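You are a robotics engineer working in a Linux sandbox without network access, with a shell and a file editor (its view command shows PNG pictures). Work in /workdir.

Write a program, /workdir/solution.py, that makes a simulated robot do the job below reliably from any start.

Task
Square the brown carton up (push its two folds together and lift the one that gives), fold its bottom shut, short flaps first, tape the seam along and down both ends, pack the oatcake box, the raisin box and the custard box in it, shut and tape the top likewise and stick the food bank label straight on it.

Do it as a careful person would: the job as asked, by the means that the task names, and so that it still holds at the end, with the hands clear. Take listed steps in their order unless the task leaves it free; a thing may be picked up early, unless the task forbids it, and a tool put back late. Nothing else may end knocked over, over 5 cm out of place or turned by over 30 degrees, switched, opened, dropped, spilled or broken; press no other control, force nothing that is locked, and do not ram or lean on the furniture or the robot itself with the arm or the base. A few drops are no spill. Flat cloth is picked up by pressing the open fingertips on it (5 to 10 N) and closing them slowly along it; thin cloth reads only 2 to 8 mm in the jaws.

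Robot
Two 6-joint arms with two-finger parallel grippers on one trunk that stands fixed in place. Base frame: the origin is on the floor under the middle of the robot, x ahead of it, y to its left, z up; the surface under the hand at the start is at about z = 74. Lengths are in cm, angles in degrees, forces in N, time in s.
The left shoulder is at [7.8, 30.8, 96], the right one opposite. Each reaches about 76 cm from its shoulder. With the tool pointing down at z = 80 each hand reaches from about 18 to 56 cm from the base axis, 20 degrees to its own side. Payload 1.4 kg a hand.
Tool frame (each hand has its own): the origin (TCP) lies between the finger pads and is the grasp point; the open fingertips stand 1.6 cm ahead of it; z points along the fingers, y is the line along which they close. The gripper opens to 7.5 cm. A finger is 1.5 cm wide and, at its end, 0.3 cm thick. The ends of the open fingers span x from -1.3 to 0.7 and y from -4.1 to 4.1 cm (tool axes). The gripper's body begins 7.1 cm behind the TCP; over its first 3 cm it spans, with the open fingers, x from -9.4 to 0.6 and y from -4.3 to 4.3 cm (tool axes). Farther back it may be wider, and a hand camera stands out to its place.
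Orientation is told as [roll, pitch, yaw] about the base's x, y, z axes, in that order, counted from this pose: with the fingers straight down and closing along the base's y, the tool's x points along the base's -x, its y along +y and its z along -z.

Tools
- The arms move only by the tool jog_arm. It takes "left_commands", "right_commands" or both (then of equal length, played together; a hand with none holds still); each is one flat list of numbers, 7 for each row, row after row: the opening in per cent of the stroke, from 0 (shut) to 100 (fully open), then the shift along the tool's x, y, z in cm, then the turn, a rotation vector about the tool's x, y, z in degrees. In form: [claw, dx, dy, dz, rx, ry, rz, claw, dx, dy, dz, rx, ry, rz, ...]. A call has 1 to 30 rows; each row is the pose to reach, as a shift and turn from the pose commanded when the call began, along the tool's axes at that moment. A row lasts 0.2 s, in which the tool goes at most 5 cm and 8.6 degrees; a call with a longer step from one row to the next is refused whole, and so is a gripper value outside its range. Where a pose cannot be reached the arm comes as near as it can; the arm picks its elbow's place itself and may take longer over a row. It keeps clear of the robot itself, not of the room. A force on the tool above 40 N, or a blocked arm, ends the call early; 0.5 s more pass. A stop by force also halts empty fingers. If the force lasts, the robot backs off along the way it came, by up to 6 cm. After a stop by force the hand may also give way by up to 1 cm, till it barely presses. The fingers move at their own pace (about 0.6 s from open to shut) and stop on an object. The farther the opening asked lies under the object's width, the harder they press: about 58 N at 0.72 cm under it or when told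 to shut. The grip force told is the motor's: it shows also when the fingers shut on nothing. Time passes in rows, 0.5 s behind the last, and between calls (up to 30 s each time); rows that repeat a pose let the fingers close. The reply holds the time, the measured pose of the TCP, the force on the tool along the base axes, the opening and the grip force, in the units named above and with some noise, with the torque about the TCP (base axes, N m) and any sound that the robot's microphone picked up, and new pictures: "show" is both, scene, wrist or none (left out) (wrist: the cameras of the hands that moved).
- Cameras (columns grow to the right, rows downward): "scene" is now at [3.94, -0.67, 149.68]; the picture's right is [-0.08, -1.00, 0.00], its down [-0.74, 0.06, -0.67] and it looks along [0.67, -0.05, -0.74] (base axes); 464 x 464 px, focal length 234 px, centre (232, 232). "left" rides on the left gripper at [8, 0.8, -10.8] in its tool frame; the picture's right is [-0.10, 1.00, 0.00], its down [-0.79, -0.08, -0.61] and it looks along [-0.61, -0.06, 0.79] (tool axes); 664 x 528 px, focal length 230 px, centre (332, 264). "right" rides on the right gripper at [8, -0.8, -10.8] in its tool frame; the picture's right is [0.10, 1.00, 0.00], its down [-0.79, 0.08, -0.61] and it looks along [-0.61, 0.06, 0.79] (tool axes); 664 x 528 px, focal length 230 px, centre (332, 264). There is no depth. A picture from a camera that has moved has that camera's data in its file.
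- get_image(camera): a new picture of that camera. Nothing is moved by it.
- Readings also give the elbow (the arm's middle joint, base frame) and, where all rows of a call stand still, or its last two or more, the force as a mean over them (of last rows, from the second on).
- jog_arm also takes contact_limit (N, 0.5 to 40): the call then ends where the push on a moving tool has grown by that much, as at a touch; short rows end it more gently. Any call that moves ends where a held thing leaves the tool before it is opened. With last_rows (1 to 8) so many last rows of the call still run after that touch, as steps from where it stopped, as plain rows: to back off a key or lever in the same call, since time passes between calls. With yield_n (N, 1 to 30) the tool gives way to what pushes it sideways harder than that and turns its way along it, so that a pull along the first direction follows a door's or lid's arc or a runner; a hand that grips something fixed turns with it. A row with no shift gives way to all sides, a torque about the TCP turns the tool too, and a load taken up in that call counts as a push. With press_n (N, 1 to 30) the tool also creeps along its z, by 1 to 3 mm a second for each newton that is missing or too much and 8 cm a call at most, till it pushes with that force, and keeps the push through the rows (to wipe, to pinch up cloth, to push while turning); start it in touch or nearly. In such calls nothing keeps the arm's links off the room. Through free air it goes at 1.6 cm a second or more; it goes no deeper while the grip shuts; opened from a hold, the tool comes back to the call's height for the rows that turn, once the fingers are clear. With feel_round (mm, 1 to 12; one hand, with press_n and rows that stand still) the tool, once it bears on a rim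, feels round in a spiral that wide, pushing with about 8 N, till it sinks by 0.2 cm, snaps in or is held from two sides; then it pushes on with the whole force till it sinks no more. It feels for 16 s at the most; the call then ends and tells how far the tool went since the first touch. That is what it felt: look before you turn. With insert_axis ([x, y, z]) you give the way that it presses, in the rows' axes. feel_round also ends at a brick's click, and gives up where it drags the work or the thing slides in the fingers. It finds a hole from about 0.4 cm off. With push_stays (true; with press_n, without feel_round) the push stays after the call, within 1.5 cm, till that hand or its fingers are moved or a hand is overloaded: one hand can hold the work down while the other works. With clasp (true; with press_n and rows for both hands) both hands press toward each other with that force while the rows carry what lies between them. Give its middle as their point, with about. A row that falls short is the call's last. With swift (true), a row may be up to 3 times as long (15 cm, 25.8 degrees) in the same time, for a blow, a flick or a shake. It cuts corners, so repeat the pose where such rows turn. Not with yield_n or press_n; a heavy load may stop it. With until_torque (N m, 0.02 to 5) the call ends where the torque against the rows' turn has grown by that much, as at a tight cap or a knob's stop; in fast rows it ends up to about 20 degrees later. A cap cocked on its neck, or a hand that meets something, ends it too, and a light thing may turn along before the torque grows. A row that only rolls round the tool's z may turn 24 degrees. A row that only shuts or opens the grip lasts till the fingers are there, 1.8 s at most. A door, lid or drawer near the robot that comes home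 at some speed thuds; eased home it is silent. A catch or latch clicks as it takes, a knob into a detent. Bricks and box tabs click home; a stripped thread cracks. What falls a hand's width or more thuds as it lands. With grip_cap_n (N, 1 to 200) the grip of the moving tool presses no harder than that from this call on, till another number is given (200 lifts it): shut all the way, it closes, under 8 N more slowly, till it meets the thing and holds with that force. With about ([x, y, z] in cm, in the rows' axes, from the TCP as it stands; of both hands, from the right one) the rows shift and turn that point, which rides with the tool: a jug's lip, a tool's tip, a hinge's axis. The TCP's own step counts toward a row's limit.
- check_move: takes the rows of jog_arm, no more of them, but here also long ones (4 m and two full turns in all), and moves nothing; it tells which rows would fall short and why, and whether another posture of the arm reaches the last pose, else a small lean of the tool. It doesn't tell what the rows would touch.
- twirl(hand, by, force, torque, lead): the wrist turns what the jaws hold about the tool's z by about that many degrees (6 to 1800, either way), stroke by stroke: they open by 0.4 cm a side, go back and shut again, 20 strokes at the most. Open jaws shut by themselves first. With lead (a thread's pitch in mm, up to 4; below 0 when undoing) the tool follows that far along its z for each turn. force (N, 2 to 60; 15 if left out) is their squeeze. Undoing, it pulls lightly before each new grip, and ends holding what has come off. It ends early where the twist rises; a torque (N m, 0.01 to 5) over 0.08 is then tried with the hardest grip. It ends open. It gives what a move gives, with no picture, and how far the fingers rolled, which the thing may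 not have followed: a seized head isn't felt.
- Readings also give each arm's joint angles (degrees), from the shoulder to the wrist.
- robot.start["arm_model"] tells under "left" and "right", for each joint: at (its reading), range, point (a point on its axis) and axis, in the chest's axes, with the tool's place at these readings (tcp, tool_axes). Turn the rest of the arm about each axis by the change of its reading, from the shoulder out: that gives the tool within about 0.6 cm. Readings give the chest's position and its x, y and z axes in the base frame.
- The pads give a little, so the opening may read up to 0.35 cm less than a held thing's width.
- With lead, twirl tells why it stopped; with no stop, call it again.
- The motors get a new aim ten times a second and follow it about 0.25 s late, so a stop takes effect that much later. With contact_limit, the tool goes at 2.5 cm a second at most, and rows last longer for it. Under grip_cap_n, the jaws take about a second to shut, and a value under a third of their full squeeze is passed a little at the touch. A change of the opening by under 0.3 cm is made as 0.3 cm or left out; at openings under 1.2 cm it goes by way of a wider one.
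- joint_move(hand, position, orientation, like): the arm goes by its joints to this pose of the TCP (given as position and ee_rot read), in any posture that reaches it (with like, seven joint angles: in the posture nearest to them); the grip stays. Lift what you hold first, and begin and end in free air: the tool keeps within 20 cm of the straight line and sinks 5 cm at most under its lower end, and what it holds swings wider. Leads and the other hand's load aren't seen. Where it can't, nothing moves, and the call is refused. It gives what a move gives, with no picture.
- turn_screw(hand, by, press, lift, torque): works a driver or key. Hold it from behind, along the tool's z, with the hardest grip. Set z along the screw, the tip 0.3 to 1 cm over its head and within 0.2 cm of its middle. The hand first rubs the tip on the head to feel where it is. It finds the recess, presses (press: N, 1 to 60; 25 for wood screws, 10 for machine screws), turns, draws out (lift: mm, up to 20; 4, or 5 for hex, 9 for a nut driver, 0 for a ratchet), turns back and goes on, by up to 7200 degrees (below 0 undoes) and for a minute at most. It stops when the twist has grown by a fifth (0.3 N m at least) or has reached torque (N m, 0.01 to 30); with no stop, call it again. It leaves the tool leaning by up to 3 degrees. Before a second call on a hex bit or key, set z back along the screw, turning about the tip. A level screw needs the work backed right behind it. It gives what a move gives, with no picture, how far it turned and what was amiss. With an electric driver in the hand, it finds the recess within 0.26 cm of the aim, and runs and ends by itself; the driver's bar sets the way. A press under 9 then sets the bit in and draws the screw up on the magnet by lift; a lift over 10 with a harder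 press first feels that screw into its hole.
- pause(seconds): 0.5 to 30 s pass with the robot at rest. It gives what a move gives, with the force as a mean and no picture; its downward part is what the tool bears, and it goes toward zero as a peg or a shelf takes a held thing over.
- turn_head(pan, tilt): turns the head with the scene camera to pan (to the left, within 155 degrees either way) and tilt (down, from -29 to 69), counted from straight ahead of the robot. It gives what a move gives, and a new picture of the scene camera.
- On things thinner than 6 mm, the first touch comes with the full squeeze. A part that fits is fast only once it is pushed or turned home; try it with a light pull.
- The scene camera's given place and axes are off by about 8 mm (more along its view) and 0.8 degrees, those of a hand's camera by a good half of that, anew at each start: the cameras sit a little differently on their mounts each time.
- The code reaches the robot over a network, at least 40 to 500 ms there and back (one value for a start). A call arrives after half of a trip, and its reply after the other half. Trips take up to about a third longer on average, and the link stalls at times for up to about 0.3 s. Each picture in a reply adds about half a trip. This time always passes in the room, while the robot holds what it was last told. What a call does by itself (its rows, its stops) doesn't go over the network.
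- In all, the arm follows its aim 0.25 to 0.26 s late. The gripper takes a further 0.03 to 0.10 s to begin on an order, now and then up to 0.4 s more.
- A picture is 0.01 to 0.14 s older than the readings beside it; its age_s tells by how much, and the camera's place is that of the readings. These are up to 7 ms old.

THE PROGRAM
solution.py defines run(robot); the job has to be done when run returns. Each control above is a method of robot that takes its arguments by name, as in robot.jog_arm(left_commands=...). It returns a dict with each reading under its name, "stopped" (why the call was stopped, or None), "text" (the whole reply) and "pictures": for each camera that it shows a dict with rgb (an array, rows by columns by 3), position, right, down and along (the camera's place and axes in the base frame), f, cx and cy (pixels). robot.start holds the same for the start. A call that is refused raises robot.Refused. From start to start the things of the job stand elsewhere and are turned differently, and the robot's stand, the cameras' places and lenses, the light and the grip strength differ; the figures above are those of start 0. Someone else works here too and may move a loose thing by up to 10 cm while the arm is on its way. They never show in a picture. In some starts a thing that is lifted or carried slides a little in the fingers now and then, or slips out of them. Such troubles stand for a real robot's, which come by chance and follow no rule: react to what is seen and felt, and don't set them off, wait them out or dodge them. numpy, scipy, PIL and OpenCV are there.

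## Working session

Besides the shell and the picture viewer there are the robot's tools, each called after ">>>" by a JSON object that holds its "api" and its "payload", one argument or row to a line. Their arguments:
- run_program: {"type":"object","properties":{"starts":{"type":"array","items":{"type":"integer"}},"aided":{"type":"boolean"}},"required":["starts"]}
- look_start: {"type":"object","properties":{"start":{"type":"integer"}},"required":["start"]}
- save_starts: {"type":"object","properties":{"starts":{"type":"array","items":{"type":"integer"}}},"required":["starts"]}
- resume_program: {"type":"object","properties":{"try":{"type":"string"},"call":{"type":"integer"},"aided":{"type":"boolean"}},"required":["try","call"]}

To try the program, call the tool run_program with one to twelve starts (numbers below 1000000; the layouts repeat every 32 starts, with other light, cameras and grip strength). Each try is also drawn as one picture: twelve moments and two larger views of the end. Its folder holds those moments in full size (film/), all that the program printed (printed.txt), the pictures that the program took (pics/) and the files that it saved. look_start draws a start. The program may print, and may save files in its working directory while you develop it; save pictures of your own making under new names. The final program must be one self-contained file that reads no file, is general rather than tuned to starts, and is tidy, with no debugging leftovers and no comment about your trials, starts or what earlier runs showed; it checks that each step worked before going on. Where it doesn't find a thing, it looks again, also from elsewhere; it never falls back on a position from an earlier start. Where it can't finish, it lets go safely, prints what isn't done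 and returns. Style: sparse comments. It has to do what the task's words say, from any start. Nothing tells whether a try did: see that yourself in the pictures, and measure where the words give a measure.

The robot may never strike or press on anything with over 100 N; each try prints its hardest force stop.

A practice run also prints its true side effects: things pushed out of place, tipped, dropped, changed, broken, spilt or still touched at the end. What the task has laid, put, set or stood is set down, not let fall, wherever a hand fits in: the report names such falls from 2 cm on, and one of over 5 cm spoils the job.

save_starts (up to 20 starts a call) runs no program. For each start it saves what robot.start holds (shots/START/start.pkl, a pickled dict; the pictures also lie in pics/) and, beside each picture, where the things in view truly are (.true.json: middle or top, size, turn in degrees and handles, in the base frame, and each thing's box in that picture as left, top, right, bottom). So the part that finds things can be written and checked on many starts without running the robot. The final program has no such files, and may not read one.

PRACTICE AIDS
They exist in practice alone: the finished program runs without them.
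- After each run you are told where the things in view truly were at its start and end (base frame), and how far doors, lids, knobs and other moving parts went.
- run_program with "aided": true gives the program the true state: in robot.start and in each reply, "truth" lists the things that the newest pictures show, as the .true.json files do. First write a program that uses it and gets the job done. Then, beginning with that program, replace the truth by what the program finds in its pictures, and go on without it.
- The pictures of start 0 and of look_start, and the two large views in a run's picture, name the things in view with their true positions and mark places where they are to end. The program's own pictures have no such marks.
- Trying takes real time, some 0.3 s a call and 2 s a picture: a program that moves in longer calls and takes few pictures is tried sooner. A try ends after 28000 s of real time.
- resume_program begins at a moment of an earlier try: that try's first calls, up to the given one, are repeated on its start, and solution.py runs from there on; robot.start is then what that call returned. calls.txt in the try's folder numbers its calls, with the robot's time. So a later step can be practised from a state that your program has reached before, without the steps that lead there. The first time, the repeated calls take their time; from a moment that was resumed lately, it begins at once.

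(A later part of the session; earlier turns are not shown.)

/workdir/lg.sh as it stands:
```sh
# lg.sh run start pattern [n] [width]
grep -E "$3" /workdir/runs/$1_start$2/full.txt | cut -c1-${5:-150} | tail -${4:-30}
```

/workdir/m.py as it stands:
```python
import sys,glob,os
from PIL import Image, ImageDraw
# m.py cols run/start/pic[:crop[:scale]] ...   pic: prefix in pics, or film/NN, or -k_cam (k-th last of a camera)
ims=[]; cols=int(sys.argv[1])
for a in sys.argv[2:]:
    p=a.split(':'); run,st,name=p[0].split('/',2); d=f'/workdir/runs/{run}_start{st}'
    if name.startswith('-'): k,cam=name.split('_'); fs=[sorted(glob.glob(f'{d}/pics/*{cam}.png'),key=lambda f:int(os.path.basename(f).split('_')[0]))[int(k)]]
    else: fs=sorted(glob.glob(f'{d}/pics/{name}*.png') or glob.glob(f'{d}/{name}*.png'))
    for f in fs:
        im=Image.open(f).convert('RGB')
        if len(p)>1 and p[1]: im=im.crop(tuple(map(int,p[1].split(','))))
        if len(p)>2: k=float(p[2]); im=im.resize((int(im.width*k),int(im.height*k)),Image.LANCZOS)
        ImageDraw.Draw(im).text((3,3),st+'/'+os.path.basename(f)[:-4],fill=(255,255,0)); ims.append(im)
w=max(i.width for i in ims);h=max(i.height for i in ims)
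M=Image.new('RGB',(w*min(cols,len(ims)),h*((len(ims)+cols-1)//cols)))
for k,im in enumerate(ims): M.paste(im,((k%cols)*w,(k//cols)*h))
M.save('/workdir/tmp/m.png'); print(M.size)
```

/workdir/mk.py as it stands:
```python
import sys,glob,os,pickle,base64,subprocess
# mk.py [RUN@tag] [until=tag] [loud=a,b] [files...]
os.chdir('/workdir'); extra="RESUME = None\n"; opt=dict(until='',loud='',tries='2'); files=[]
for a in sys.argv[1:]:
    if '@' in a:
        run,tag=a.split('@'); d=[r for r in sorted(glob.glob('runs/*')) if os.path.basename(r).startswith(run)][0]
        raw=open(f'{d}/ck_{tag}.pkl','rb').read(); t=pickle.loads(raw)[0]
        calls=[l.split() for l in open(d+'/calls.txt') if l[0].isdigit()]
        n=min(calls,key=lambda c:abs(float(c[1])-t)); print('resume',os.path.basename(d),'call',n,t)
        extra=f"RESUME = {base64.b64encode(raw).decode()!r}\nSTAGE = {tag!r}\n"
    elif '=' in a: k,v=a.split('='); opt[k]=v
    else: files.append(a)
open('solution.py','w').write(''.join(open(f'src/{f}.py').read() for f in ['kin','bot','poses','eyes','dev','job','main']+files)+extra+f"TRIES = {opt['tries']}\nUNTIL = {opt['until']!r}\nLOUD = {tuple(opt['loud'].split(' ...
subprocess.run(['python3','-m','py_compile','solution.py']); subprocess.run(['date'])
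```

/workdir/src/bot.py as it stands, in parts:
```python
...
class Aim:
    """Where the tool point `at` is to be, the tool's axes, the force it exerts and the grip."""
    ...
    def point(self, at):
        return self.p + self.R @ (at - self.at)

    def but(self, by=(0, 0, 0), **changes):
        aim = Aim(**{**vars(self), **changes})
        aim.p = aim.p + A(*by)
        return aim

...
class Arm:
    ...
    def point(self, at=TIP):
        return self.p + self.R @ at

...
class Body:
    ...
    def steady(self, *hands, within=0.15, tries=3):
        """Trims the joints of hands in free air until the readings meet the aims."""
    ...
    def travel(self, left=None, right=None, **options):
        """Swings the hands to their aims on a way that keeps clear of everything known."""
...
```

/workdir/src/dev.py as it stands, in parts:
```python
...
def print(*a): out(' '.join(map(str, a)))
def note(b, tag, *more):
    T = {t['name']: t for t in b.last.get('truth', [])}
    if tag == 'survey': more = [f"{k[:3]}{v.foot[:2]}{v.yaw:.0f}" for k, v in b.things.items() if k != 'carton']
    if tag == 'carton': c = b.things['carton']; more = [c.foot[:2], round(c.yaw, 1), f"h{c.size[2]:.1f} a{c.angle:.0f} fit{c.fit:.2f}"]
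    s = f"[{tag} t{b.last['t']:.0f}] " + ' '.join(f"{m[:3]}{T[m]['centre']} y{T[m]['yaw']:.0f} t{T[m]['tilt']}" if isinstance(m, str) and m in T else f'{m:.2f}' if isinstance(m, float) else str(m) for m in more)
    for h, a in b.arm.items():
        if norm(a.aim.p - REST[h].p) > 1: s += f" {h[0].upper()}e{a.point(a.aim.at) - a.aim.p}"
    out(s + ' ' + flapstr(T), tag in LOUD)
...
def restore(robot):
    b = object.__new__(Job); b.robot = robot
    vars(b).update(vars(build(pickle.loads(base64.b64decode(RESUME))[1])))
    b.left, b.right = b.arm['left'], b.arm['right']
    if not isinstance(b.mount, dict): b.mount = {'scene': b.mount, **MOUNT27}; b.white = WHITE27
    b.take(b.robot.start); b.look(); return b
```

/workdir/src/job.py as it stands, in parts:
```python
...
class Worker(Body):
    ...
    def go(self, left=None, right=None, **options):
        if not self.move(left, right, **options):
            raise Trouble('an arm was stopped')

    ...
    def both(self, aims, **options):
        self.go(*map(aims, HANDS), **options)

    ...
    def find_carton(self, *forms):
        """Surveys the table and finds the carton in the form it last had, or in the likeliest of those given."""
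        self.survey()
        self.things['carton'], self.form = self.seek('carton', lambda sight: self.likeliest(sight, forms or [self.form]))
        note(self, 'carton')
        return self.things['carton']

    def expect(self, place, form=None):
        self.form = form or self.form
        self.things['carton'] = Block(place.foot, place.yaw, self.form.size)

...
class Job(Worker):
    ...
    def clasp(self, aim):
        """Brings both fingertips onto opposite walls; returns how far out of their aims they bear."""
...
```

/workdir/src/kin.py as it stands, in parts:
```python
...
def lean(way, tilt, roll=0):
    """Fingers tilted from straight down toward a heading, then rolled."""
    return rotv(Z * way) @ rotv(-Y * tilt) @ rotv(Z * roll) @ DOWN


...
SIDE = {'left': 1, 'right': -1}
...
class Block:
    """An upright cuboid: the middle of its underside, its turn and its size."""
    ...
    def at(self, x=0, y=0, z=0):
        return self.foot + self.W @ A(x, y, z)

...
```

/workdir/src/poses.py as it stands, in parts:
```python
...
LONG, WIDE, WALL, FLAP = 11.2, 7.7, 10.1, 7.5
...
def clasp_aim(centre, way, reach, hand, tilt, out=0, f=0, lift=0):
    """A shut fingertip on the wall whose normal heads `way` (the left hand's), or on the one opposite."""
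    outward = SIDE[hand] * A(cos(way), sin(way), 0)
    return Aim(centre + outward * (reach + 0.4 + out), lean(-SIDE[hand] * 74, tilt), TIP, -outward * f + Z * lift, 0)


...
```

```bash
cd /workdir && ./lg.sh 082 27 "crease|carton|clasp|swung|!" 50 170
```

```text
[carton t695] [38.3 -0.5] -2.30 h18.1 a-2 fit1.00 
[unmoved t701] carton [0. -0.1] -1.10 1.00 Le[-0.1 0.1 -0.1] Re[0.2 0.2 0.5] ltf=56 rtf=94
[crease t709] 12 -0.32 5.50 [0.] Le[0.4 -0.2 0.2] Re[-2.1 0.2 -0.5] ftf=11 ltf=97 rtf=94
[crease t710] 18 0.11 4.90 [0.5] Le[-0.2 -0. -0.3] Re[-2.1 0.2 -0.5] ftf=12 ltf=97 rtf=94
[crease t711] 24 0.25 5.10 [-0.1] Le[-0.5 -0.1 -0.6] Re[-2.1 0.2 -0.5] ftf=13 ltf=97 rtf=94
[crease t712] 30 0.08 5.60 [-1.1] Le[-0.3 0.1 -0.4] Re[-2.1 0.2 -0.5] ftf=13 ltf=97 rtf=94
[crease t712] 36 0.24 5.70 [-1.8] Le[-0.7 0.1 -0.6] Re[-2.1 0.2 -0.5] ftf=11 ltf=97 rtf=94
[crease t713] 43 -0.18 6.20 [-2.] Le[-0.9 1. -1.2] Re[-2.1 0.2 -0.5] ftf=8 ltf=97 rtf=94
[crease t714] 50 -0.26 5.80 [-2.] Le[-1.5 1.1 -1.6] Re[-2.  0.2 -0.5] ftf=8 ltf=97 rtf=94
[crease t715] 58 -0.54 5.40 [-2.] Le[-2.1 1.4 -1.9] Re[-1.8 0.2 -0.5] ftf=5 ltf=97 rtf=94
[crease t719] 66 -0.76 5.50 [0.] Le[-1.1 0.9 -1.3] Re[0.2 0. -0. ] ftf=5 ltf=57 rtf=94
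[crease t720] 74 -0.50 4.10 [-1.] Le[-0.8 0.5 -0.8] Re[0.2 -0. -0. ] ftf=5 ltf=57 rtf=94
[crease t721] 82 -0.21 3.20 [-1.4] Le[-0.6 0.2 -0.3] Re[0.2 -0. -0. ] ftf=5 ltf=57 rtf=94
[crease t722] 90 0.03 2.90 [-1.5] Le[-0.6 -0.1 0. ] Re[0.2 -0. -0. ] ftf=5 ltf=57 rtf=94
[crease t732] 12 -3.63 5.50 [0.] Le[-1.6 0.5 -1.4] Re[-3.4 0.2 -1.4] ftf=5 ltf=57 rtf=94
[carton t742] [44.2 -1.7] -15.40 h18.1 a-15 fit1.00 
[unmoved t747] carton [0. 0.] 0.00 0.99 Le[0.2 -0.1 0.2] Re[-0.2 0.  0. ] ltf=57 rtf=94
[clasp t750] -0.32 Le[-0.1 0. -0.2] Re[0. 0. 0.2] ltf=57 rtf=94
[swung t755] Le[1. 0.2 0.4] Re[-0.4 0.1 0. ] ltf=57 rtf=94
[carton t762] [42.8 -1.2] -7.90 h18.1 a-8 fit1.00 
[unmoved t767] carton [0. 0.] 0.00 1.00 Le[-0.1 -0.1 -0. ] Re[-0.1 0.1 0.1] ltf=57 rtf=94
[clasp t770] -0.29 Le[0. -0.  0.1] Re[0. -0.1 0.1] ltf=57 rtf=94
[swung t773] Le[0.8 0.2 0.1] Re[-0.4 0.2 0.1] ltf=57 rtf=94
[carton t780] [42.8 -1.1] -7.90 h18.1 a-8 fit1.00 
[unmoved t785] carton [0. -0.1] 0.00 1.00 Le[-0.2 0. -0.3] Re[-0.2 -0.  0.1] ltf=57 rtf=94
[clasp t790] -0.28 Le[-0.1 -0.1 0.1] Re[0.4 -0.2 0.2] ltf=57 rtf=94
[swung t793] Le[0.7 0.3 0.1] Re[-0.2 0.2 0. ] ltf=57 rtf=94
[carton t800] [42.8 -1.2] -7.90 h18.1 a-8 fit1.00 
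[unmoved t805] carton [0. 0.] 0.40 1.00 Le[-0.3 0.1 -0.1] Re[-0.1 0.  0. ] ltf=57 rtf=94
[clasp t809] -0.29 Le[0. -0. -0.1] Re[0.2 -0.1 0.3] ltf=57 rtf=94
[swung t812] Le[0.8 0.3 0.1] Re[-0.4 0.2 0.1] ltf=57 rtf=94
[carton t819] [42.7 -1.1] -7.50 h18.1 a-8 fit1.00 
[unmoved t824] carton [0. 0.] 0.00 1.00 Le[-0.1 0.1 -0.1] Re[0. 0. 0.1] ltf=57 rtf=94
[clasp t826] -0.28 Le[-0. -0.  0.1] Re[0.2 -0.1 0.2] ltf=57 rtf=94
[swung t830] Le[0.8 0.3 0.1] Re[-0.3 0.2 0.1] ltf=57 rtf=94
[carton t837] [42.7 -1.1] -7.50 h18.1 a-8 fit0.99 
[unmoved t842] carton [0. 0.] 0.00 1.00 Le[-0.1 -0. -0.1] Re[-0.1 0.  0. ] ltf=57 rtf=94
[clasp t844] -0.27 Le[0.1 0. 0.1] Re[0.1 -0.1 0.2] ltf=57 rtf=94
[swung t847] Le[0.9 0.3 0.2] Re[-0.3 0.3 0.2] ltf=57 rtf=94
[carton t854] [42.7 -1. ] -7.50 h18.1 a-8 fit1.00 
[unmoved t859] carton [0. 0.] 0.40 1.00 Le[0. 0.1 0. ] Re[-0.2 0.1 0.1] ltf=57 rtf=94
[clasp t862] -0.28 Le[-0.  0. -0.1] Re[0.2 -0.1 0.2] ltf=57 rtf=94
[swung t865] Le[1. 0.4 0.3] Re[-0.2 0.4 0.2] ltf=57 rtf=94
fold_long: the carton does not come into place
TROUBLE long2 the carton does not come into place 872.0
```

View /workdir/runs/082_start27/film.png

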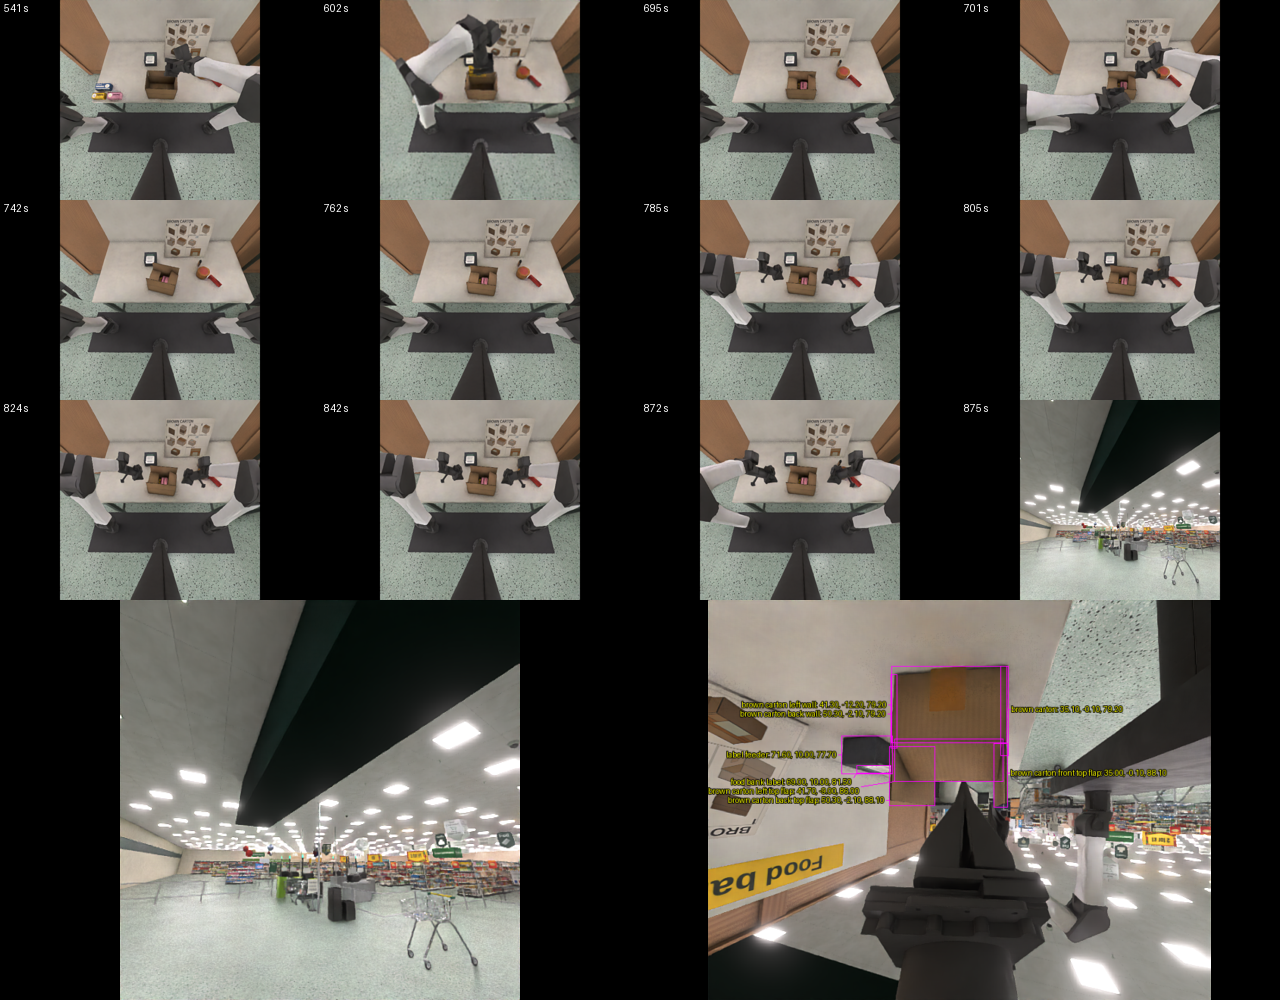

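```bash
cd /workdir && cat > src/x1.py <<'E'

def run(robot):
    b = restore(robot)
    c = b.find_carton()
    for F, dx, turn in ((5.5, 4, 0), (8, -4, 20), (11, 4, -20), (14, -4, 0)):
        c = b.things['carton']; goal = c.foot + X * dx; way = 90 + c.yaw
        def aim(h, out, f, t=0, up=0):
            centre = c.foot + (goal - c.foot) * t + Z * (b.hinge - 2.8 + up)
            return clasp_aim(centre, way + turn * t, LONG, h, 48, out, f, 0.7 * (f > 0))
        o = b.clasp(aim)
        b.both(lambda h: aim(h, o, F)); note(b, 'x', F)
        for t in (0.25, 0.5, 1):
            b.both(lambda h: aim(h, o, F, t, 0.4), step=1); note(b, 'x', t, 'brown carton')
        b.both(lambda h: [aim(h, o, 0, 1), aim(h, 2, 0, 1), aim(h, 2.5, 0, 1, 3)], step=1)
        b.expect(Block(goal, c.yaw + turn, c.size)); b.find_carton()
    c = b.things['carton']; way = 90 + c.yaw; goal = c.foot; turn = 0
    b.travel(aim('left', 3, 0)); b.steady('left')
    for o in (1, 0, -1, -2, -3, -4, -5):
        b.go(aim('left', o, 0), step=0.6); note(b, 'x', o, 'brown carton')
E
python3 mk.py 081@short2 loud=x,carton x1
```

```text
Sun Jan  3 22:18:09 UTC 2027
resume 081_start27 call ['379', '695.3', 's', 'jog_arm'] 695.3
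```

>>> {"api": "resume_program", "payload": {
  "try": "081_start27",
  "call": 379,
  "aided": true
}}

```text
start 27: the program ran to its end; ended at 792 s after 60 calls; force stops 0; side effects: wj carton right is still touched; picture: runs/083_start27/film.png
truly, at the start (base frame, cm): brown carton middle [43.8, -4.0, 74.2], turned -91.0 degrees; oatcake box middle [36.5, 20.0, 76.0], turned -87.0 degrees; brown carton inside top [39.3, -3.9, 81.8], turned -91.0 degrees; raisin box middle [46.7, 25.9, 75.8], turned 72.0 degrees; custard box middle [58.1, 17.8, 76.1], turned 4.0 degrees; food bank label middle [69.0, 10.0, 81.5], turned -90.0 degrees; brown carton front bottom flap middle [34.9, -3.8, 74.2], turned to 0.0 degrees (shut 90.0, open 0.0); brown carton left bottom flap middle [35.3, -0.3, 74.8], turned to 0.0 degrees (shut 90.0, open 0.0); brown carton back bottom flap middle [34.7, -18.8, 75.1], turned to 0.0 degrees (shut 90.0, open 0.0); brown carton left wall middle [43.8, -0.4, 74.8], turned to 2.0 degrees (shut 90.0, open 0.0); brown carton back wall middle [43.6, -18.9, 75.1], turned to 178.0 degrees (shut 90.0, open 0.0); brown carton front top flap middle [52.6, -4.1, 74.2], turned to 0.0 degrees (shut 90.0, open 0.0); brown carton left top flap middle [52.3, -0.5, 74.8], turned to 0.0 degrees (shut 90.0, open 0.0); brown carton back top flap middle [52.5, -19.1, 75.1], turned to 0.0 degrees (shut 90.0, open 0.0); red tape gun middle [53.4, -39.6, 76.9], turned 10.0 degrees
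truly, at the end (base frame, cm): brown carton middle [29.6, -3.0, 79.2], turned 85.0 degrees; raisin box middle [40.7, -5.6, 76.4], turned -94.0 degrees; custard box middle [36.2, -5.1, 80.8], turned 176.0 degrees; food bank label middle [69.0, 10.0, 81.5], turned -90.0 degrees; brown carton right wall middle [38.2, 7.5, 79.2], turned to 90.1 degrees (shut 90.0, open 0.0); brown carton right top flap middle [37.9, 3.7, 83.7], turned to 93.9 degrees (shut 90.0, open 0.0); brown carton back wall middle [45.0, -4.3, 79.2], turned to 89.9 degrees (shut 90.0, open 0.0); brown carton front top flap middle [29.6, -3.0, 88.1], turned to -0.8 degrees (shut 90.0, open 0.0); brown carton back top flap middle [44.9, -4.3, 88.1], turned to 0.4 degrees (shut 90.0, open 0.0); brown carton left top flap middle [36.7, -11.7, 86.1], turned to 55.9 degrees (shut 90.0, open 0.0); brown carton left wall middle [36.4, -14.8, 79.2], turned to 90.1 degrees (shut 90.0, open 0.0); label feeder middle [71.6, 10.0, 77.7], turned -90.0 degrees
truly, parts that move: brown carton front bottom flap turns from 90 (shut) to 0 (open) degrees: 0 at the start, 0 to 0 on the way, 0 at the end; brown carton left bottom flap turns from 90 (shut) to 0 (open) degrees: 0 at the start, 0 to 0 on the way, 0 at the end; brown carton back bottom flap turns from 90 (shut) to 0 (open) degrees: 0 at the start, 0 to 0 on the way, 0 at the end; brown carton left wall turns from 90 (shut) to 0 (open) degrees: 2 at the start, 2 to 90.1 on the way, 90.1 at the end; brown carton back wall turns from 90 (shut) to 0 (open) degrees: 178 at the start, 89.9 to 178 on the way, 89.9 at the end; brown carton front top flap turns from 90 (shut) to 0 (open) degrees: 0 at the start, -0.8 to 0.8 on the way, -0.8 at the end; brown carton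 left top flap turns from 90 (shut) to 0 (open) degrees: 0 at the start, 0 to 56 on the way, 55.9 at the end; brown carton back top flap turns from 90 (shut) to 0 (open) degrees: 0 at the start, 0 to 0.4 on the way, 0.4 at the end
[carton t695] [38.3 -0.4] -2.30 h18.1 a-2 fit1.00 
[x t704] 5.50 Le[0.3 -0.1 0.2] Re[0.2 -0.1 0.2] ltf=56 rtf=94
[x t705] 0.25 bro[30.7, -0.2, 79.2] y88 t90 Le[0.2 -0.1 0.3] Re[0. -0.1 0.2] ltf=56 rtf=94
[x t706] 0.50 bro[30.7, -0.2, 79.2] y88 t90 Le[0.3 -0.2 0.4] Re[0.1 -0.1 0.1] ltf=56 rtf=94
[x t707] 1 bro[30.7, -0.2, 79.2] y88 t90 Le[0.3 -0.3 0.4] Re[0.2 -0.2 0.2] ltf=56 rtf=94
[carton t714] [38.4 -0.3] -2.60 h18.1 a-3 fit1.00 
[x t723] 8 Le[-0. -0.2 0.1] Re[0.2 -0.1 0.2] ltf=56 rtf=94
[x t724] 0.25 bro[30.7, -0.1, 79.2] y88 t90 Le[0.7 -0.2 0.3] Re[-0.1 -0. -0.2] ltf=56 rtf=94
[x t725] 0.50 bro[30.7, -0.1, 79.2] y88 t90 Le[1.3 -0.  0.5] Re[-0.3 -0.1 -0.1] ltf=56 rtf=94
[x t727] 1 bro[30.2, -0.7, 79.2] y95 t90 Le[1.7 0.3 0.4] Re[-0.5 -0.3 -0.3] ltf=56 rtf=94
[carton t734] [37.9 0.1] 4.90 h18.1 a5 fit1.00 
[x t746] 11 Le[0.4 -0.2 0.3] Re[0.3 0.1 0. ] ltf=56 rtf=94
[x t748] 0.25 bro[30.2, -0.7, 79.2] y95 t90 Le[-0.4 -0.1 0.1] Re[0.4 0.1 -0.2] ltf=56 rtf=94
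[x t749] 0.50 bro[30.5, -0.2, 79.2] y92 t90 Le[-0.9 -0.1 -0.2] Re[0.8 0.1 0. ] ltf=56 rtf=94
[x t750] 1 bro[29.8, 0.7, 79.2] y87 t90 Le[-1.8 0.1 -0.5] Re[2.6 -0.2 0.8] ltf=56 rtf=94
[carton t758] [37.4 0.4] -3.00 h18.1 a-3 fit1.00 
[x t767] 14 Le[-0.1 -0.3 0.1] Re[0.2 0.1 0.2] ltf=56 rtf=94
[x t768] 0.25 bro[29.8, 0.8, 79.2] y87 t90 Le[0.5 -0.3 0.3] Re[0.5 0.2 0.3] ltf=56 rtf=94
[x t769] 0.50 bro[29.8, 0.8, 79.2] y87 t90 Le[0.3 -0.2 0.3] Re[0.3 0.2 0.3] ltf=56 rtf=94
[x t770] 1 bro[29.8, 0.8, 79.2] y87 t90 Le[0.4 -0.1 0.1] Re[0.2 0.3 0.3] ltf=56 rtf=94
[carton t777] [37.5 0.4] -3.40 h18.1 a-3 fit1.00 
[x t786] 1 bro[29.8, 0.8, 79.2] y87 t90 Le[-0.1 0. -0.1] ltf=56 rtf=94
[x t787] 0 bro[29.8, 0.8, 79.2] y87 t90 Le[-0.1 0. -0. ] ltf=56 rtf=94
[x t788] -1 bro[29.8, 0.8, 79.2] y87 t90 Le[-0.1 0.8 -0.4] ltf=56 rtf=94
[x t789] -2 bro[29.8, -0.2, 79.2] y86 t90 Le[0.2 0.7 -0.3] ltf=56 rtf=94
[x t790] -3 bro[29.8, -1.2, 79.2] y86 t90 Le[0.1 0.7 -0.3] ltf=56 rtf=94
[x t791] -4 bro[29.7, -2.1, 79.2] y86 t90 Le[0.1 0.7 -0.4] ltf=56 rtf=94
[x t792] -5 bro[29.6, -3.0, 79.2] y85 t90 Le[0.1 0.8 -0.4] ltf=56 rtf=94
```

```bash
cd /workdir && ls runs/083_start27 runs/083_start27/film; tail -30 runs/083_start27/calls.txt | head -8; ./lg.sh 083 27 "t7[56][0-9]" 20; python3 m.py 4 083/27/film/04:130,110,350,270:2 083/27/film/05:130,110,350,270:2 083/27/film/06:130,110,350,270:2 083/27/film/07:130,110,350,270:2 083/27/film/08:130,110,350,270:2 083/27/film/09:130,110,350,270:2 083/27/film/10:130,110,350,270:2 083/27/film/11:130,110,350,270:2
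```

```text
runs/083_start27:
calls.txt
film
film.png
full.txt
pics
printed.txt
solution.py

runs/083_start27/film:
00_690s.png
01_695s.png
02_696s.png
03_700s.png
04_714s.png
05_719s.png
06_734s.png
07_739s.png
08_758s.png
09_763s.png
10_777s.png
11_792s.png
410 745.2 s jog_arm
411 746.4 s jog_arm
412 747.6 s jog_arm
413 748.7 s jog_arm
414 750.1 s jog_arm
415 753.1 s jog_arm
416 757.6 s jog_arm
417 757.7 s get_image
[x t750] 1 bro[29.8, 0.7, 79.2] y87 t90 Le[-1.8 0.1 -0.5] Re[2.6 -0.2 0.8] ltf=56 rtf=94
[survey t758] fee[70.7 10. ]0 gun[47.3 -49. ]36 
[carton t758] [37.4 0.4] -3.00 h18.1 a-3 fit1.00 
[unmoved t762] carton [0. -0.1] 0.00 1.00 Le[-0.1 0.1 -0.1] Re[-0.1 0. -0. ] ltf=56 rtf=94
[clasp t765] -0.25 Le[-0.1 -0. -0. ] Re[0.1 -0.1 0.1] ltf=56 rtf=94
[x t767] 14 Le[-0.1 -0.3 0.1] Re[0.2 0.1 0.2] ltf=56 rtf=94
[x t768] 0.25 bro[29.8, 0.8, 79.2] y87 t90 Le[0.5 -0.3 0.3] Re[0.5 0.2 0.3] ltf=56 rtf=94
[x t769] 0.50 bro[29.8, 0.8, 79.2] y87 t90 Le[0.3 -0.2 0.3] Re[0.3 0.2 0.3] ltf=56 rtf=94
(1760, 640)
```

View /workdir/runs/083_start27/film.png

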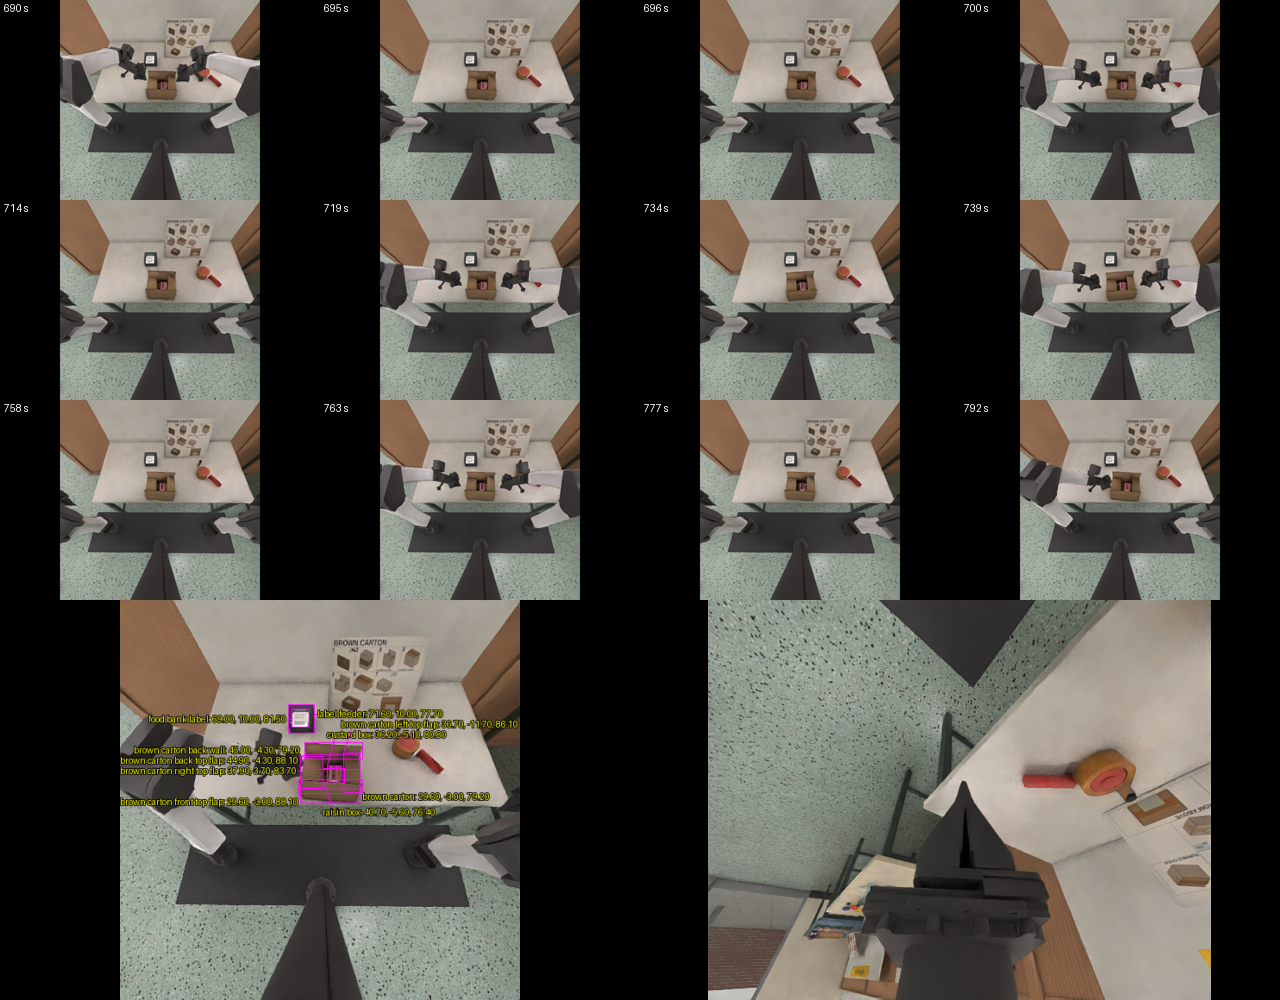

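```bash
cd /workdir && cat > src/x1.py <<'E'

def run(robot):
    b = restore(robot)
    c = b.find_carton()
    for F, dx, tilt, grip, z in ((8, 4, 48, 0, 7.8), (8, 4, 62, 0, 9), (8, 4, 48, 60, 7.8), (8, 4, 48, 0, 4), (8, 4, 38, 0, 9)):
        c = b.things['carton']; goal = c.foot + X * dx * (1 if c.foot[0] < 40 else -1); way = 90 + c.yaw
        def aim(h, out, f, t=0, up=0):
            centre = c.foot + (goal - c.foot) * t + Z * (z + up)
            return clasp_aim(centre, way, LONG, h, tilt, out, f, 0.7 * (f > 0)).but(grip=grip)
        try: o = b.clasp(aim)
        except Trouble as e: print(e); o = 0
        b.both(lambda h: aim(h, o, F), show='both'); note(b, 'x', tilt, grip, z, b.left.point(), b.left.force, b.right.force)
        b.both(lambda h: aim(h, o, F, 1, 0.4), step=1, show='both'); note(b, 'x', 'brown carton', b.left.point(), b.left.force, b.right.force)
        b.both(lambda h: [aim(h, o, 0, 1), aim(h, 2, 0, 1), aim(h, 2.5, 0, 1, 3)], step=1)
        b.expect(Block(goal, c.yaw, c.size)); b.find_carton()
E
python3 mk.py 081@short2 loud=x,carton x1
```

```text
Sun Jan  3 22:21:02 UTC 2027
resume 081_start27 call ['379', '695.3', 's', 'jog_arm'] 695.3
```

>>> {"api": "resume_program", "payload": {
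  "try": "081_start27",
  "call": 379,
  "aided": true
}}

```text
start 27: the program ran to its end; ended at 791 s after 52 calls; force stops 0; side effects: none; picture: runs/084_start27/film.png
truly, at the start (base frame, cm): brown carton middle [43.8, -4.0, 74.2], turned -91.0 degrees; oatcake box middle [36.5, 20.0, 76.0], turned -87.0 degrees; brown carton inside top [39.3, -3.9, 81.8], turned -91.0 degrees; raisin box middle [46.7, 25.9, 75.8], turned 72.0 degrees; custard box middle [58.1, 17.8, 76.1], turned 4.0 degrees; food bank label middle [69.0, 10.0, 81.5], turned -90.0 degrees; brown carton front bottom flap middle [34.9, -3.8, 74.2], turned to 0.0 degrees (shut 90.0, open 0.0); brown carton left bottom flap middle [35.3, -0.3, 74.8], turned to 0.0 degrees (shut 90.0, open 0.0); brown carton back bottom flap middle [34.7, -18.8, 75.1], turned to 0.0 degrees (shut 90.0, open 0.0); brown carton left wall middle [43.8, -0.4, 74.8], turned to 2.0 degrees (shut 90.0, open 0.0); brown carton back wall middle [43.6, -18.9, 75.1], turned to 178.0 degrees (shut 90.0, open 0.0); brown carton front top flap middle [52.6, -4.1, 74.2], turned to 0.0 degrees (shut 90.0, open 0.0); brown carton left top flap middle [52.3, -0.5, 74.8], turned to 0.0 degrees (shut 90.0, open 0.0); brown carton back top flap middle [52.5, -19.1, 75.1], turned to 0.0 degrees (shut 90.0, open 0.0); red tape gun middle [53.4, -39.6, 76.9], turned 10.0 degrees
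truly, at the end (base frame, cm): brown carton middle [33.8, -0.1, 79.2], turned 88.0 degrees; raisin box middle [44.9, -2.0, 76.4], turned -91.0 degrees; custard box middle [40.5, -1.8, 80.8], turned 179.0 degrees; food bank label middle [69.0, 10.0, 81.5], turned -90.0 degrees
truly, parts that move: brown carton front bottom flap turns from 90 (shut) to 0 (open) degrees: 0 at the start, 0 to 90.1 on the way, 90 at the end; brown carton left bottom flap turns from 90 (shut) to 0 (open) degrees: 0 at the start, 0 to 89.8 on the way, 89.7 at the end; brown carton back bottom flap turns from 90 (shut) to 0 (open) degrees: 0 at the start, 0 to 90 on the way, 90 at the end; brown carton left wall turns from 90 (shut) to 0 (open) degrees: 2 at the start, 2 to 90.1 on the way, 90.1 at the end; brown carton back wall turns from 90 (shut) to 0 (open) degrees: 178 at the start, 89.9 to 178 on the way, 89.9 at the end; brown carton front top flap turns from 90 (shut) to 0 (open) degrees: 0 at the start, 0 to 0.8 on the way, 0.3 at the end; brown carton left top flap turns from 90 (shut) to 0 (open) degrees: 0 at the start, 0 to 56 on the way, 56 at the end; brown carton back top flap turns from 90 (shut) to 0 (open) degrees: 0 at the start, 0 to 0.4 on the way, 0.4 at the end
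[carton t695] [38.3 -0.5] -2.30 h18.1 a-2 fit1.00 
[x t704] 48 0 7.80 [39.1 10.7 82.1] [-1.8 8.6 -1. ] [-1.6 -9.4 1. ] Le[0.3 -0.2 0.3] Re[0.2 0. 0.2] ltf=56 rtf=94
[x t706] bro[30.7, -0.2, 79.2] y88 t90 [43. 10.5 82.7] [-6.4 6.8 0.9] [-4.2 -8.4 -0.7] Le[0.2 -0.4 0.5] Re[0.2 -0.2 0.3] ltf=56 rtf=94
[carton t714] [38.3 -0.4] -2.30 h18.1 a-2 fit0.99 
[x t724] 62 0 9 [39. 10.6 83.3] [0.9 9.2 1.6] [-0.6 -10.2  1.3] Le[0.2 -0.1 0.3] Re[-0.2 0.1 0.2] ltf=56 rtf=94
[x t725] bro[33.7, -0.1, 79.2] y88 t90 [43. 10.8 83.8] [-5.6 6.2 1.1] [-7.3 -7.3 -0.5] Le[0.2 -0.  0.4] Re[-1.  0.4 -0. ] ltf=56 rtf=94
[carton t733] [41.5 -0.1] -1.90 h18.1 a-2 fit1.00 
[x t744] 48 60 7.80 [41.9 11.7 81.9] [-0.6 5.9 -0.1] [2.1 -8.1 -1.8] Le[-0. -0.2 0.1] Re[0.1 -0.1 -0.1] ltf=56 rtf=94
[x t746] bro[33.8, -0.1, 79.2] y88 t90 [38. 11.8 82.2] [4.1 8.7 -1.5] [3.4 -9.6 -1.4] Le[0.1 -0.1 0. ] Re[0.3 0. -0. ] ltf=56 rtf=94
[carton t753] [41.5 -0.2] -1.90 h18.1 a-2 fit1.00 
[x t763] 48 0 4 [42.3 11. 78.3] [-0.9 8.6 -0.1] [-3.1 -10.2  1.1] Le[0.4 -0.2 0.3] Re[0.4 0.1 0.2] ltf=56 rtf=94
[x t765] bro[33.8, 0.0, 79.2] y88 t90 [38.2 11.1 78.4] [2.5 7.8 -1. ] [4.4 -8.7 -2.7] Le[0.3 0. 0. ] Re[0.1 0.1 0.1] ltf=56 rtf=94
[carton t772] [41.5 -0.1] -1.90 h18.1 a-2 fit1.00 
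[x t781] 38 0 9 [42.1 11.1 83.2] [0. 8.2 0.9] [-1.7 -8.4 1. ] Le[0.2 -0.2 0.2] Re[0.2 -0.  0.2] ltf=56 rtf=94
[x t783] bro[33.8, -0.1, 79.2] y88 t90 [38.3 11.1 83.5] [5.  6.8 -0.7] [3.8 -6.4 1.1] Le[0.4 -0.1 0.1] Re[0.6 0.7 0.7] ltf=56 rtf=94
[carton t790] [41.5 -0.1] -1.50 h18.1 a-2 fit1.00
```

```bash
cd /workdir && cat > src/x1.py <<'E'

def run(robot):
    b = restore(robot)
    c = b.find_carton()
    for tilt, roll in ((45, 0), (38, 0), (32, 0), (26, 0), (20, 0), (10, 0)):
        def aim(z, f=(0, 0, 0)): return Aim(c.at(0, -5.7, b.hinge + z), c.W @ lean(90, tilt, roll), f=f, grip=0)
        b.travel(right=aim(7)); b.go(right=[aim(3.5).but(-Y), aim(-0.7, -Z * 11)], step=1); p0 = b.right.point()
        b.go(right=aim(-0.7, -Z * 11 + X * 4)); p1 = b.right.point()
        b.go(right=aim(-0.7, -Z * 11 - X * 4)); note(b, 'x', tilt, p1 - p0, b.right.point() - p0, 'brown carton')
        b.go(right=[aim(-0.7, -Z * 6), aim(3.5).but(-Y), aim(7)], step=1.5)
    c = b.find_carton()
    for F, dx, tilt, z in ((8, 4, 55, 8.5), (8, 4, 60, 8.5), (8, 4, 66, 8.5), (5, 4, 66, 8.5)):
        c = b.things['carton']; goal = c.foot + X * dx * (1 if c.foot[0] < 40 else -1); way = 90 + c.yaw
        def aim(h, out, f, t=0, up=0):
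            centre = c.foot + (goal - c.foot) * t + Z * (z + up)
            return clasp_aim(centre, way, LONG, h, tilt, out, f, 0.7 * (f > 0)).but(R=lean(-SIDE[h] * 88, tilt))
        try: o = b.clasp(aim)
        except Trouble as e: print(e); o = 0
        b.both(lambda h: aim(h, o, F)); note(b, 'x', tilt, z)
        b.both(lambda h: aim(h, o, F, 1, 0.4), step=1); note(b, 'x', 'brown carton')
        b.both(lambda h: [aim(h, o, 0, 1), aim(h, 2, 0, 1), aim(h, 2.5, 0, 1, 3)], step=1)
        b.expect(Block(goal, c.yaw, c.size)); b.find_carton()
E
python3 mk.py 081@short2 loud=x,carton x1
```

```text
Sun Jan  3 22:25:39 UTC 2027
resume 081_start27 call ['379', '695.3', 's', 'jog_arm'] 695.3
```

>>> {"api": "resume_program", "payload": {
  "try": "081_start27",
  "call": 379,
  "aided": true
}}

```text
start 27: the program ran to its end; ended at 828 s after 71 calls; force stops 0; side effects: none; picture: runs/085_start27/film.png
truly, at the start (base frame, cm): brown carton middle [43.8, -4.0, 74.2], turned -91.0 degrees; oatcake box middle [36.5, 20.0, 76.0], turned -87.0 degrees; brown carton inside top [39.3, -3.9, 81.8], turned -91.0 degrees; raisin box middle [46.7, 25.9, 75.8], turned 72.0 degrees; custard box middle [58.1, 17.8, 76.1], turned 4.0 degrees; food bank label middle [69.0, 10.0, 81.5], turned -90.0 degrees; brown carton front bottom flap middle [34.9, -3.8, 74.2], turned to 0.0 degrees (shut 90.0, open 0.0); brown carton left bottom flap middle [35.3, -0.3, 74.8], turned to 0.0 degrees (shut 90.0, open 0.0); brown carton back bottom flap middle [34.7, -18.8, 75.1], turned to 0.0 degrees (shut 90.0, open 0.0); brown carton left wall middle [43.8, -0.4, 74.8], turned to 2.0 degrees (shut 90.0, open 0.0); brown carton back wall middle [43.6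, -18.9, 75.1], turned to 178.0 degrees (shut 90.0, open 0.0); brown carton front top flap middle [52.6, -4.1, 74.2], turned to 0.0 degrees (shut 90.0, open 0.0); brown carton left top flap middle [52.3, -0.5, 74.8], turned to 0.0 degrees (shut 90.0, open 0.0); brown carton back top flap middle [52.5, -19.1, 75.1], turned to 0.0 degrees (shut 90.0, open 0.0); red tape gun middle [53.4, -39.6, 76.9], turned 10.0 degrees
truly, at the end (base frame, cm): brown carton middle [32.0, -0.5, 79.2], turned 91.0 degrees; raisin box middle [43.2, -2.0, 76.4], turned -88.0 degrees; custard box middle [38.6, -2.0, 80.8], turned -178.0 degrees; food bank label middle [69.0, 10.0, 81.5], turned -90.0 degrees
truly, parts that move: brown carton front bottom flap turns from 90 (shut) to 0 (open) degrees: 0 at the start, 0 to 0 on the way, 0 at the end; brown carton left bottom flap turns from 90 (shut) to 0 (open) degrees: 0 at the start, 0 to 0 on the way, 0 at the end; brown carton back bottom flap turns from 90 (shut) to 0 (open) degrees: 0 at the start, 0 to 0 on the way, 0 at the end; brown carton left wall turns from 90 (shut) to 0 (open) degrees: 2 at the start, 2 to 90.1 on the way, 90.1 at the end; brown carton back wall turns from 90 (shut) to 0 (open) degrees: 178 at the start, 89.9 to 178 on the way, 89.9 at the end; brown carton front top flap turns from 90 (shut) to 0 (open) degrees: 0 at the start, 0 to 0.8 on the way, 0.8 at the end; brown carton left top flap turns from 90 (shut) to 0 (open) degrees: 0 at the start, 0 to 96.8 on the way, 57.3 at the end; brown carton back top flap turns from 90 (shut) to 0 (open) degrees: 0 at the start, 0 to 0.4 on the way, 0.4 at the end
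[carton t695] [38.3 -0.4] -2.30 h18.1 a-2 fit1.00 
[x t706] 45 [1.9 -0.1 0.1] [-2.9 0.7 -0.1] bro[30.7, -0.3, 79.2] y88 t90 Re[-2.9 0.5 -0.4] ltf=97 rtf=94
[x t714] 38 [0.1 -0.  0. ] [-0.3 0. -0. ] bro[30.7, -0.3, 79.2] y88 t90 Re[-1. -0.9 -0.2] ltf=97 rtf=94
[x t722] 32 [0.3 -0.2 0. ] [-0.3 -0. -0. ] bro[30.7, -0.3, 79.2] y88 t90 Re[-1. -0.9 -0.2] ltf=97 rtf=94
[x t730] 26 [0.2 -0.1 0. ] [-0.3 -0. -0. ] bro[30.7, -0.3, 79.2] y88 t90 Re[-1. -0.9 -0.3] ltf=97 rtf=94
[x t738] 20 [0.3 -0.2 0. ] [-0.3 -0.1 -0. ] bro[30.7, -0.3, 79.2] y88 t90 Re[-0.9 -0.6 -0.3] ltf=97 rtf=94
[x t747] 10 [0.3 -0.2 0. ] [-0.2 -0.1 -0. ] bro[30.7, -0.3, 79.2] y88 t90 Re[-0.7 -0.6 -0.3] ltf=97 rtf=94
[carton t754] [38.3 -0.4] -2.30 h18.1 a-2 fit1.00 
[x t763] 55 8.50 Le[-0.1 -0.2 0. ] Re[0.  0.1 -0. ] ltf=57 rtf=94
[x t765] bro[30.8, -0.2, 79.2] y88 t90 Le[0.1 -0.3 0.5] Re[-0.2 0.  0.4] ltf=57 rtf=94
[carton t772] [38.5 -0.4] -2.20 h18.1 a-2 fit1.00 
[x t782] 60 8.50 Le[-0.1 -0.2 0.1] Re[-0.2 0. -0. ] ltf=57 rtf=94
[x t783] bro[31.8, -0.5, 79.2] y90 t90 Le[-0.1 -0.1 0.4] Re[-0.7 0.2 0.3] ltf=57 rtf=94
[carton t791] [39.4 -0.3] 0.40 h18.1 a0 fit1.00 
[x t801] 66 8.50 Le[-0.1 -0.1 0. ] Re[-0.1 0.1 0. ] ltf=57 rtf=94
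[x t802] bro[31.8, -0.5, 79.2] y90 t90 Le[0.1 -0.1 0.5] Re[-0.8 0.7 1.5] ltf=57 rtf=94
[carton t810] [39.6 -0.3] 1.10 h18.1 a1 fit1.00 
[x t819] 66 8.50 Le[-0.2 -0.1 -0.1] Re[0. 0. -0.] ltf=57 rtf=94
[x t821] bro[32.0, -0.5, 79.2] y91 t90 Le[0.1 0. 0.4] Re[0.3 0.6 1.3] ltf=57 rtf=94
[carton t828] [39.6 -0.2] 1.10 h18.1 a1 fit1.00
```

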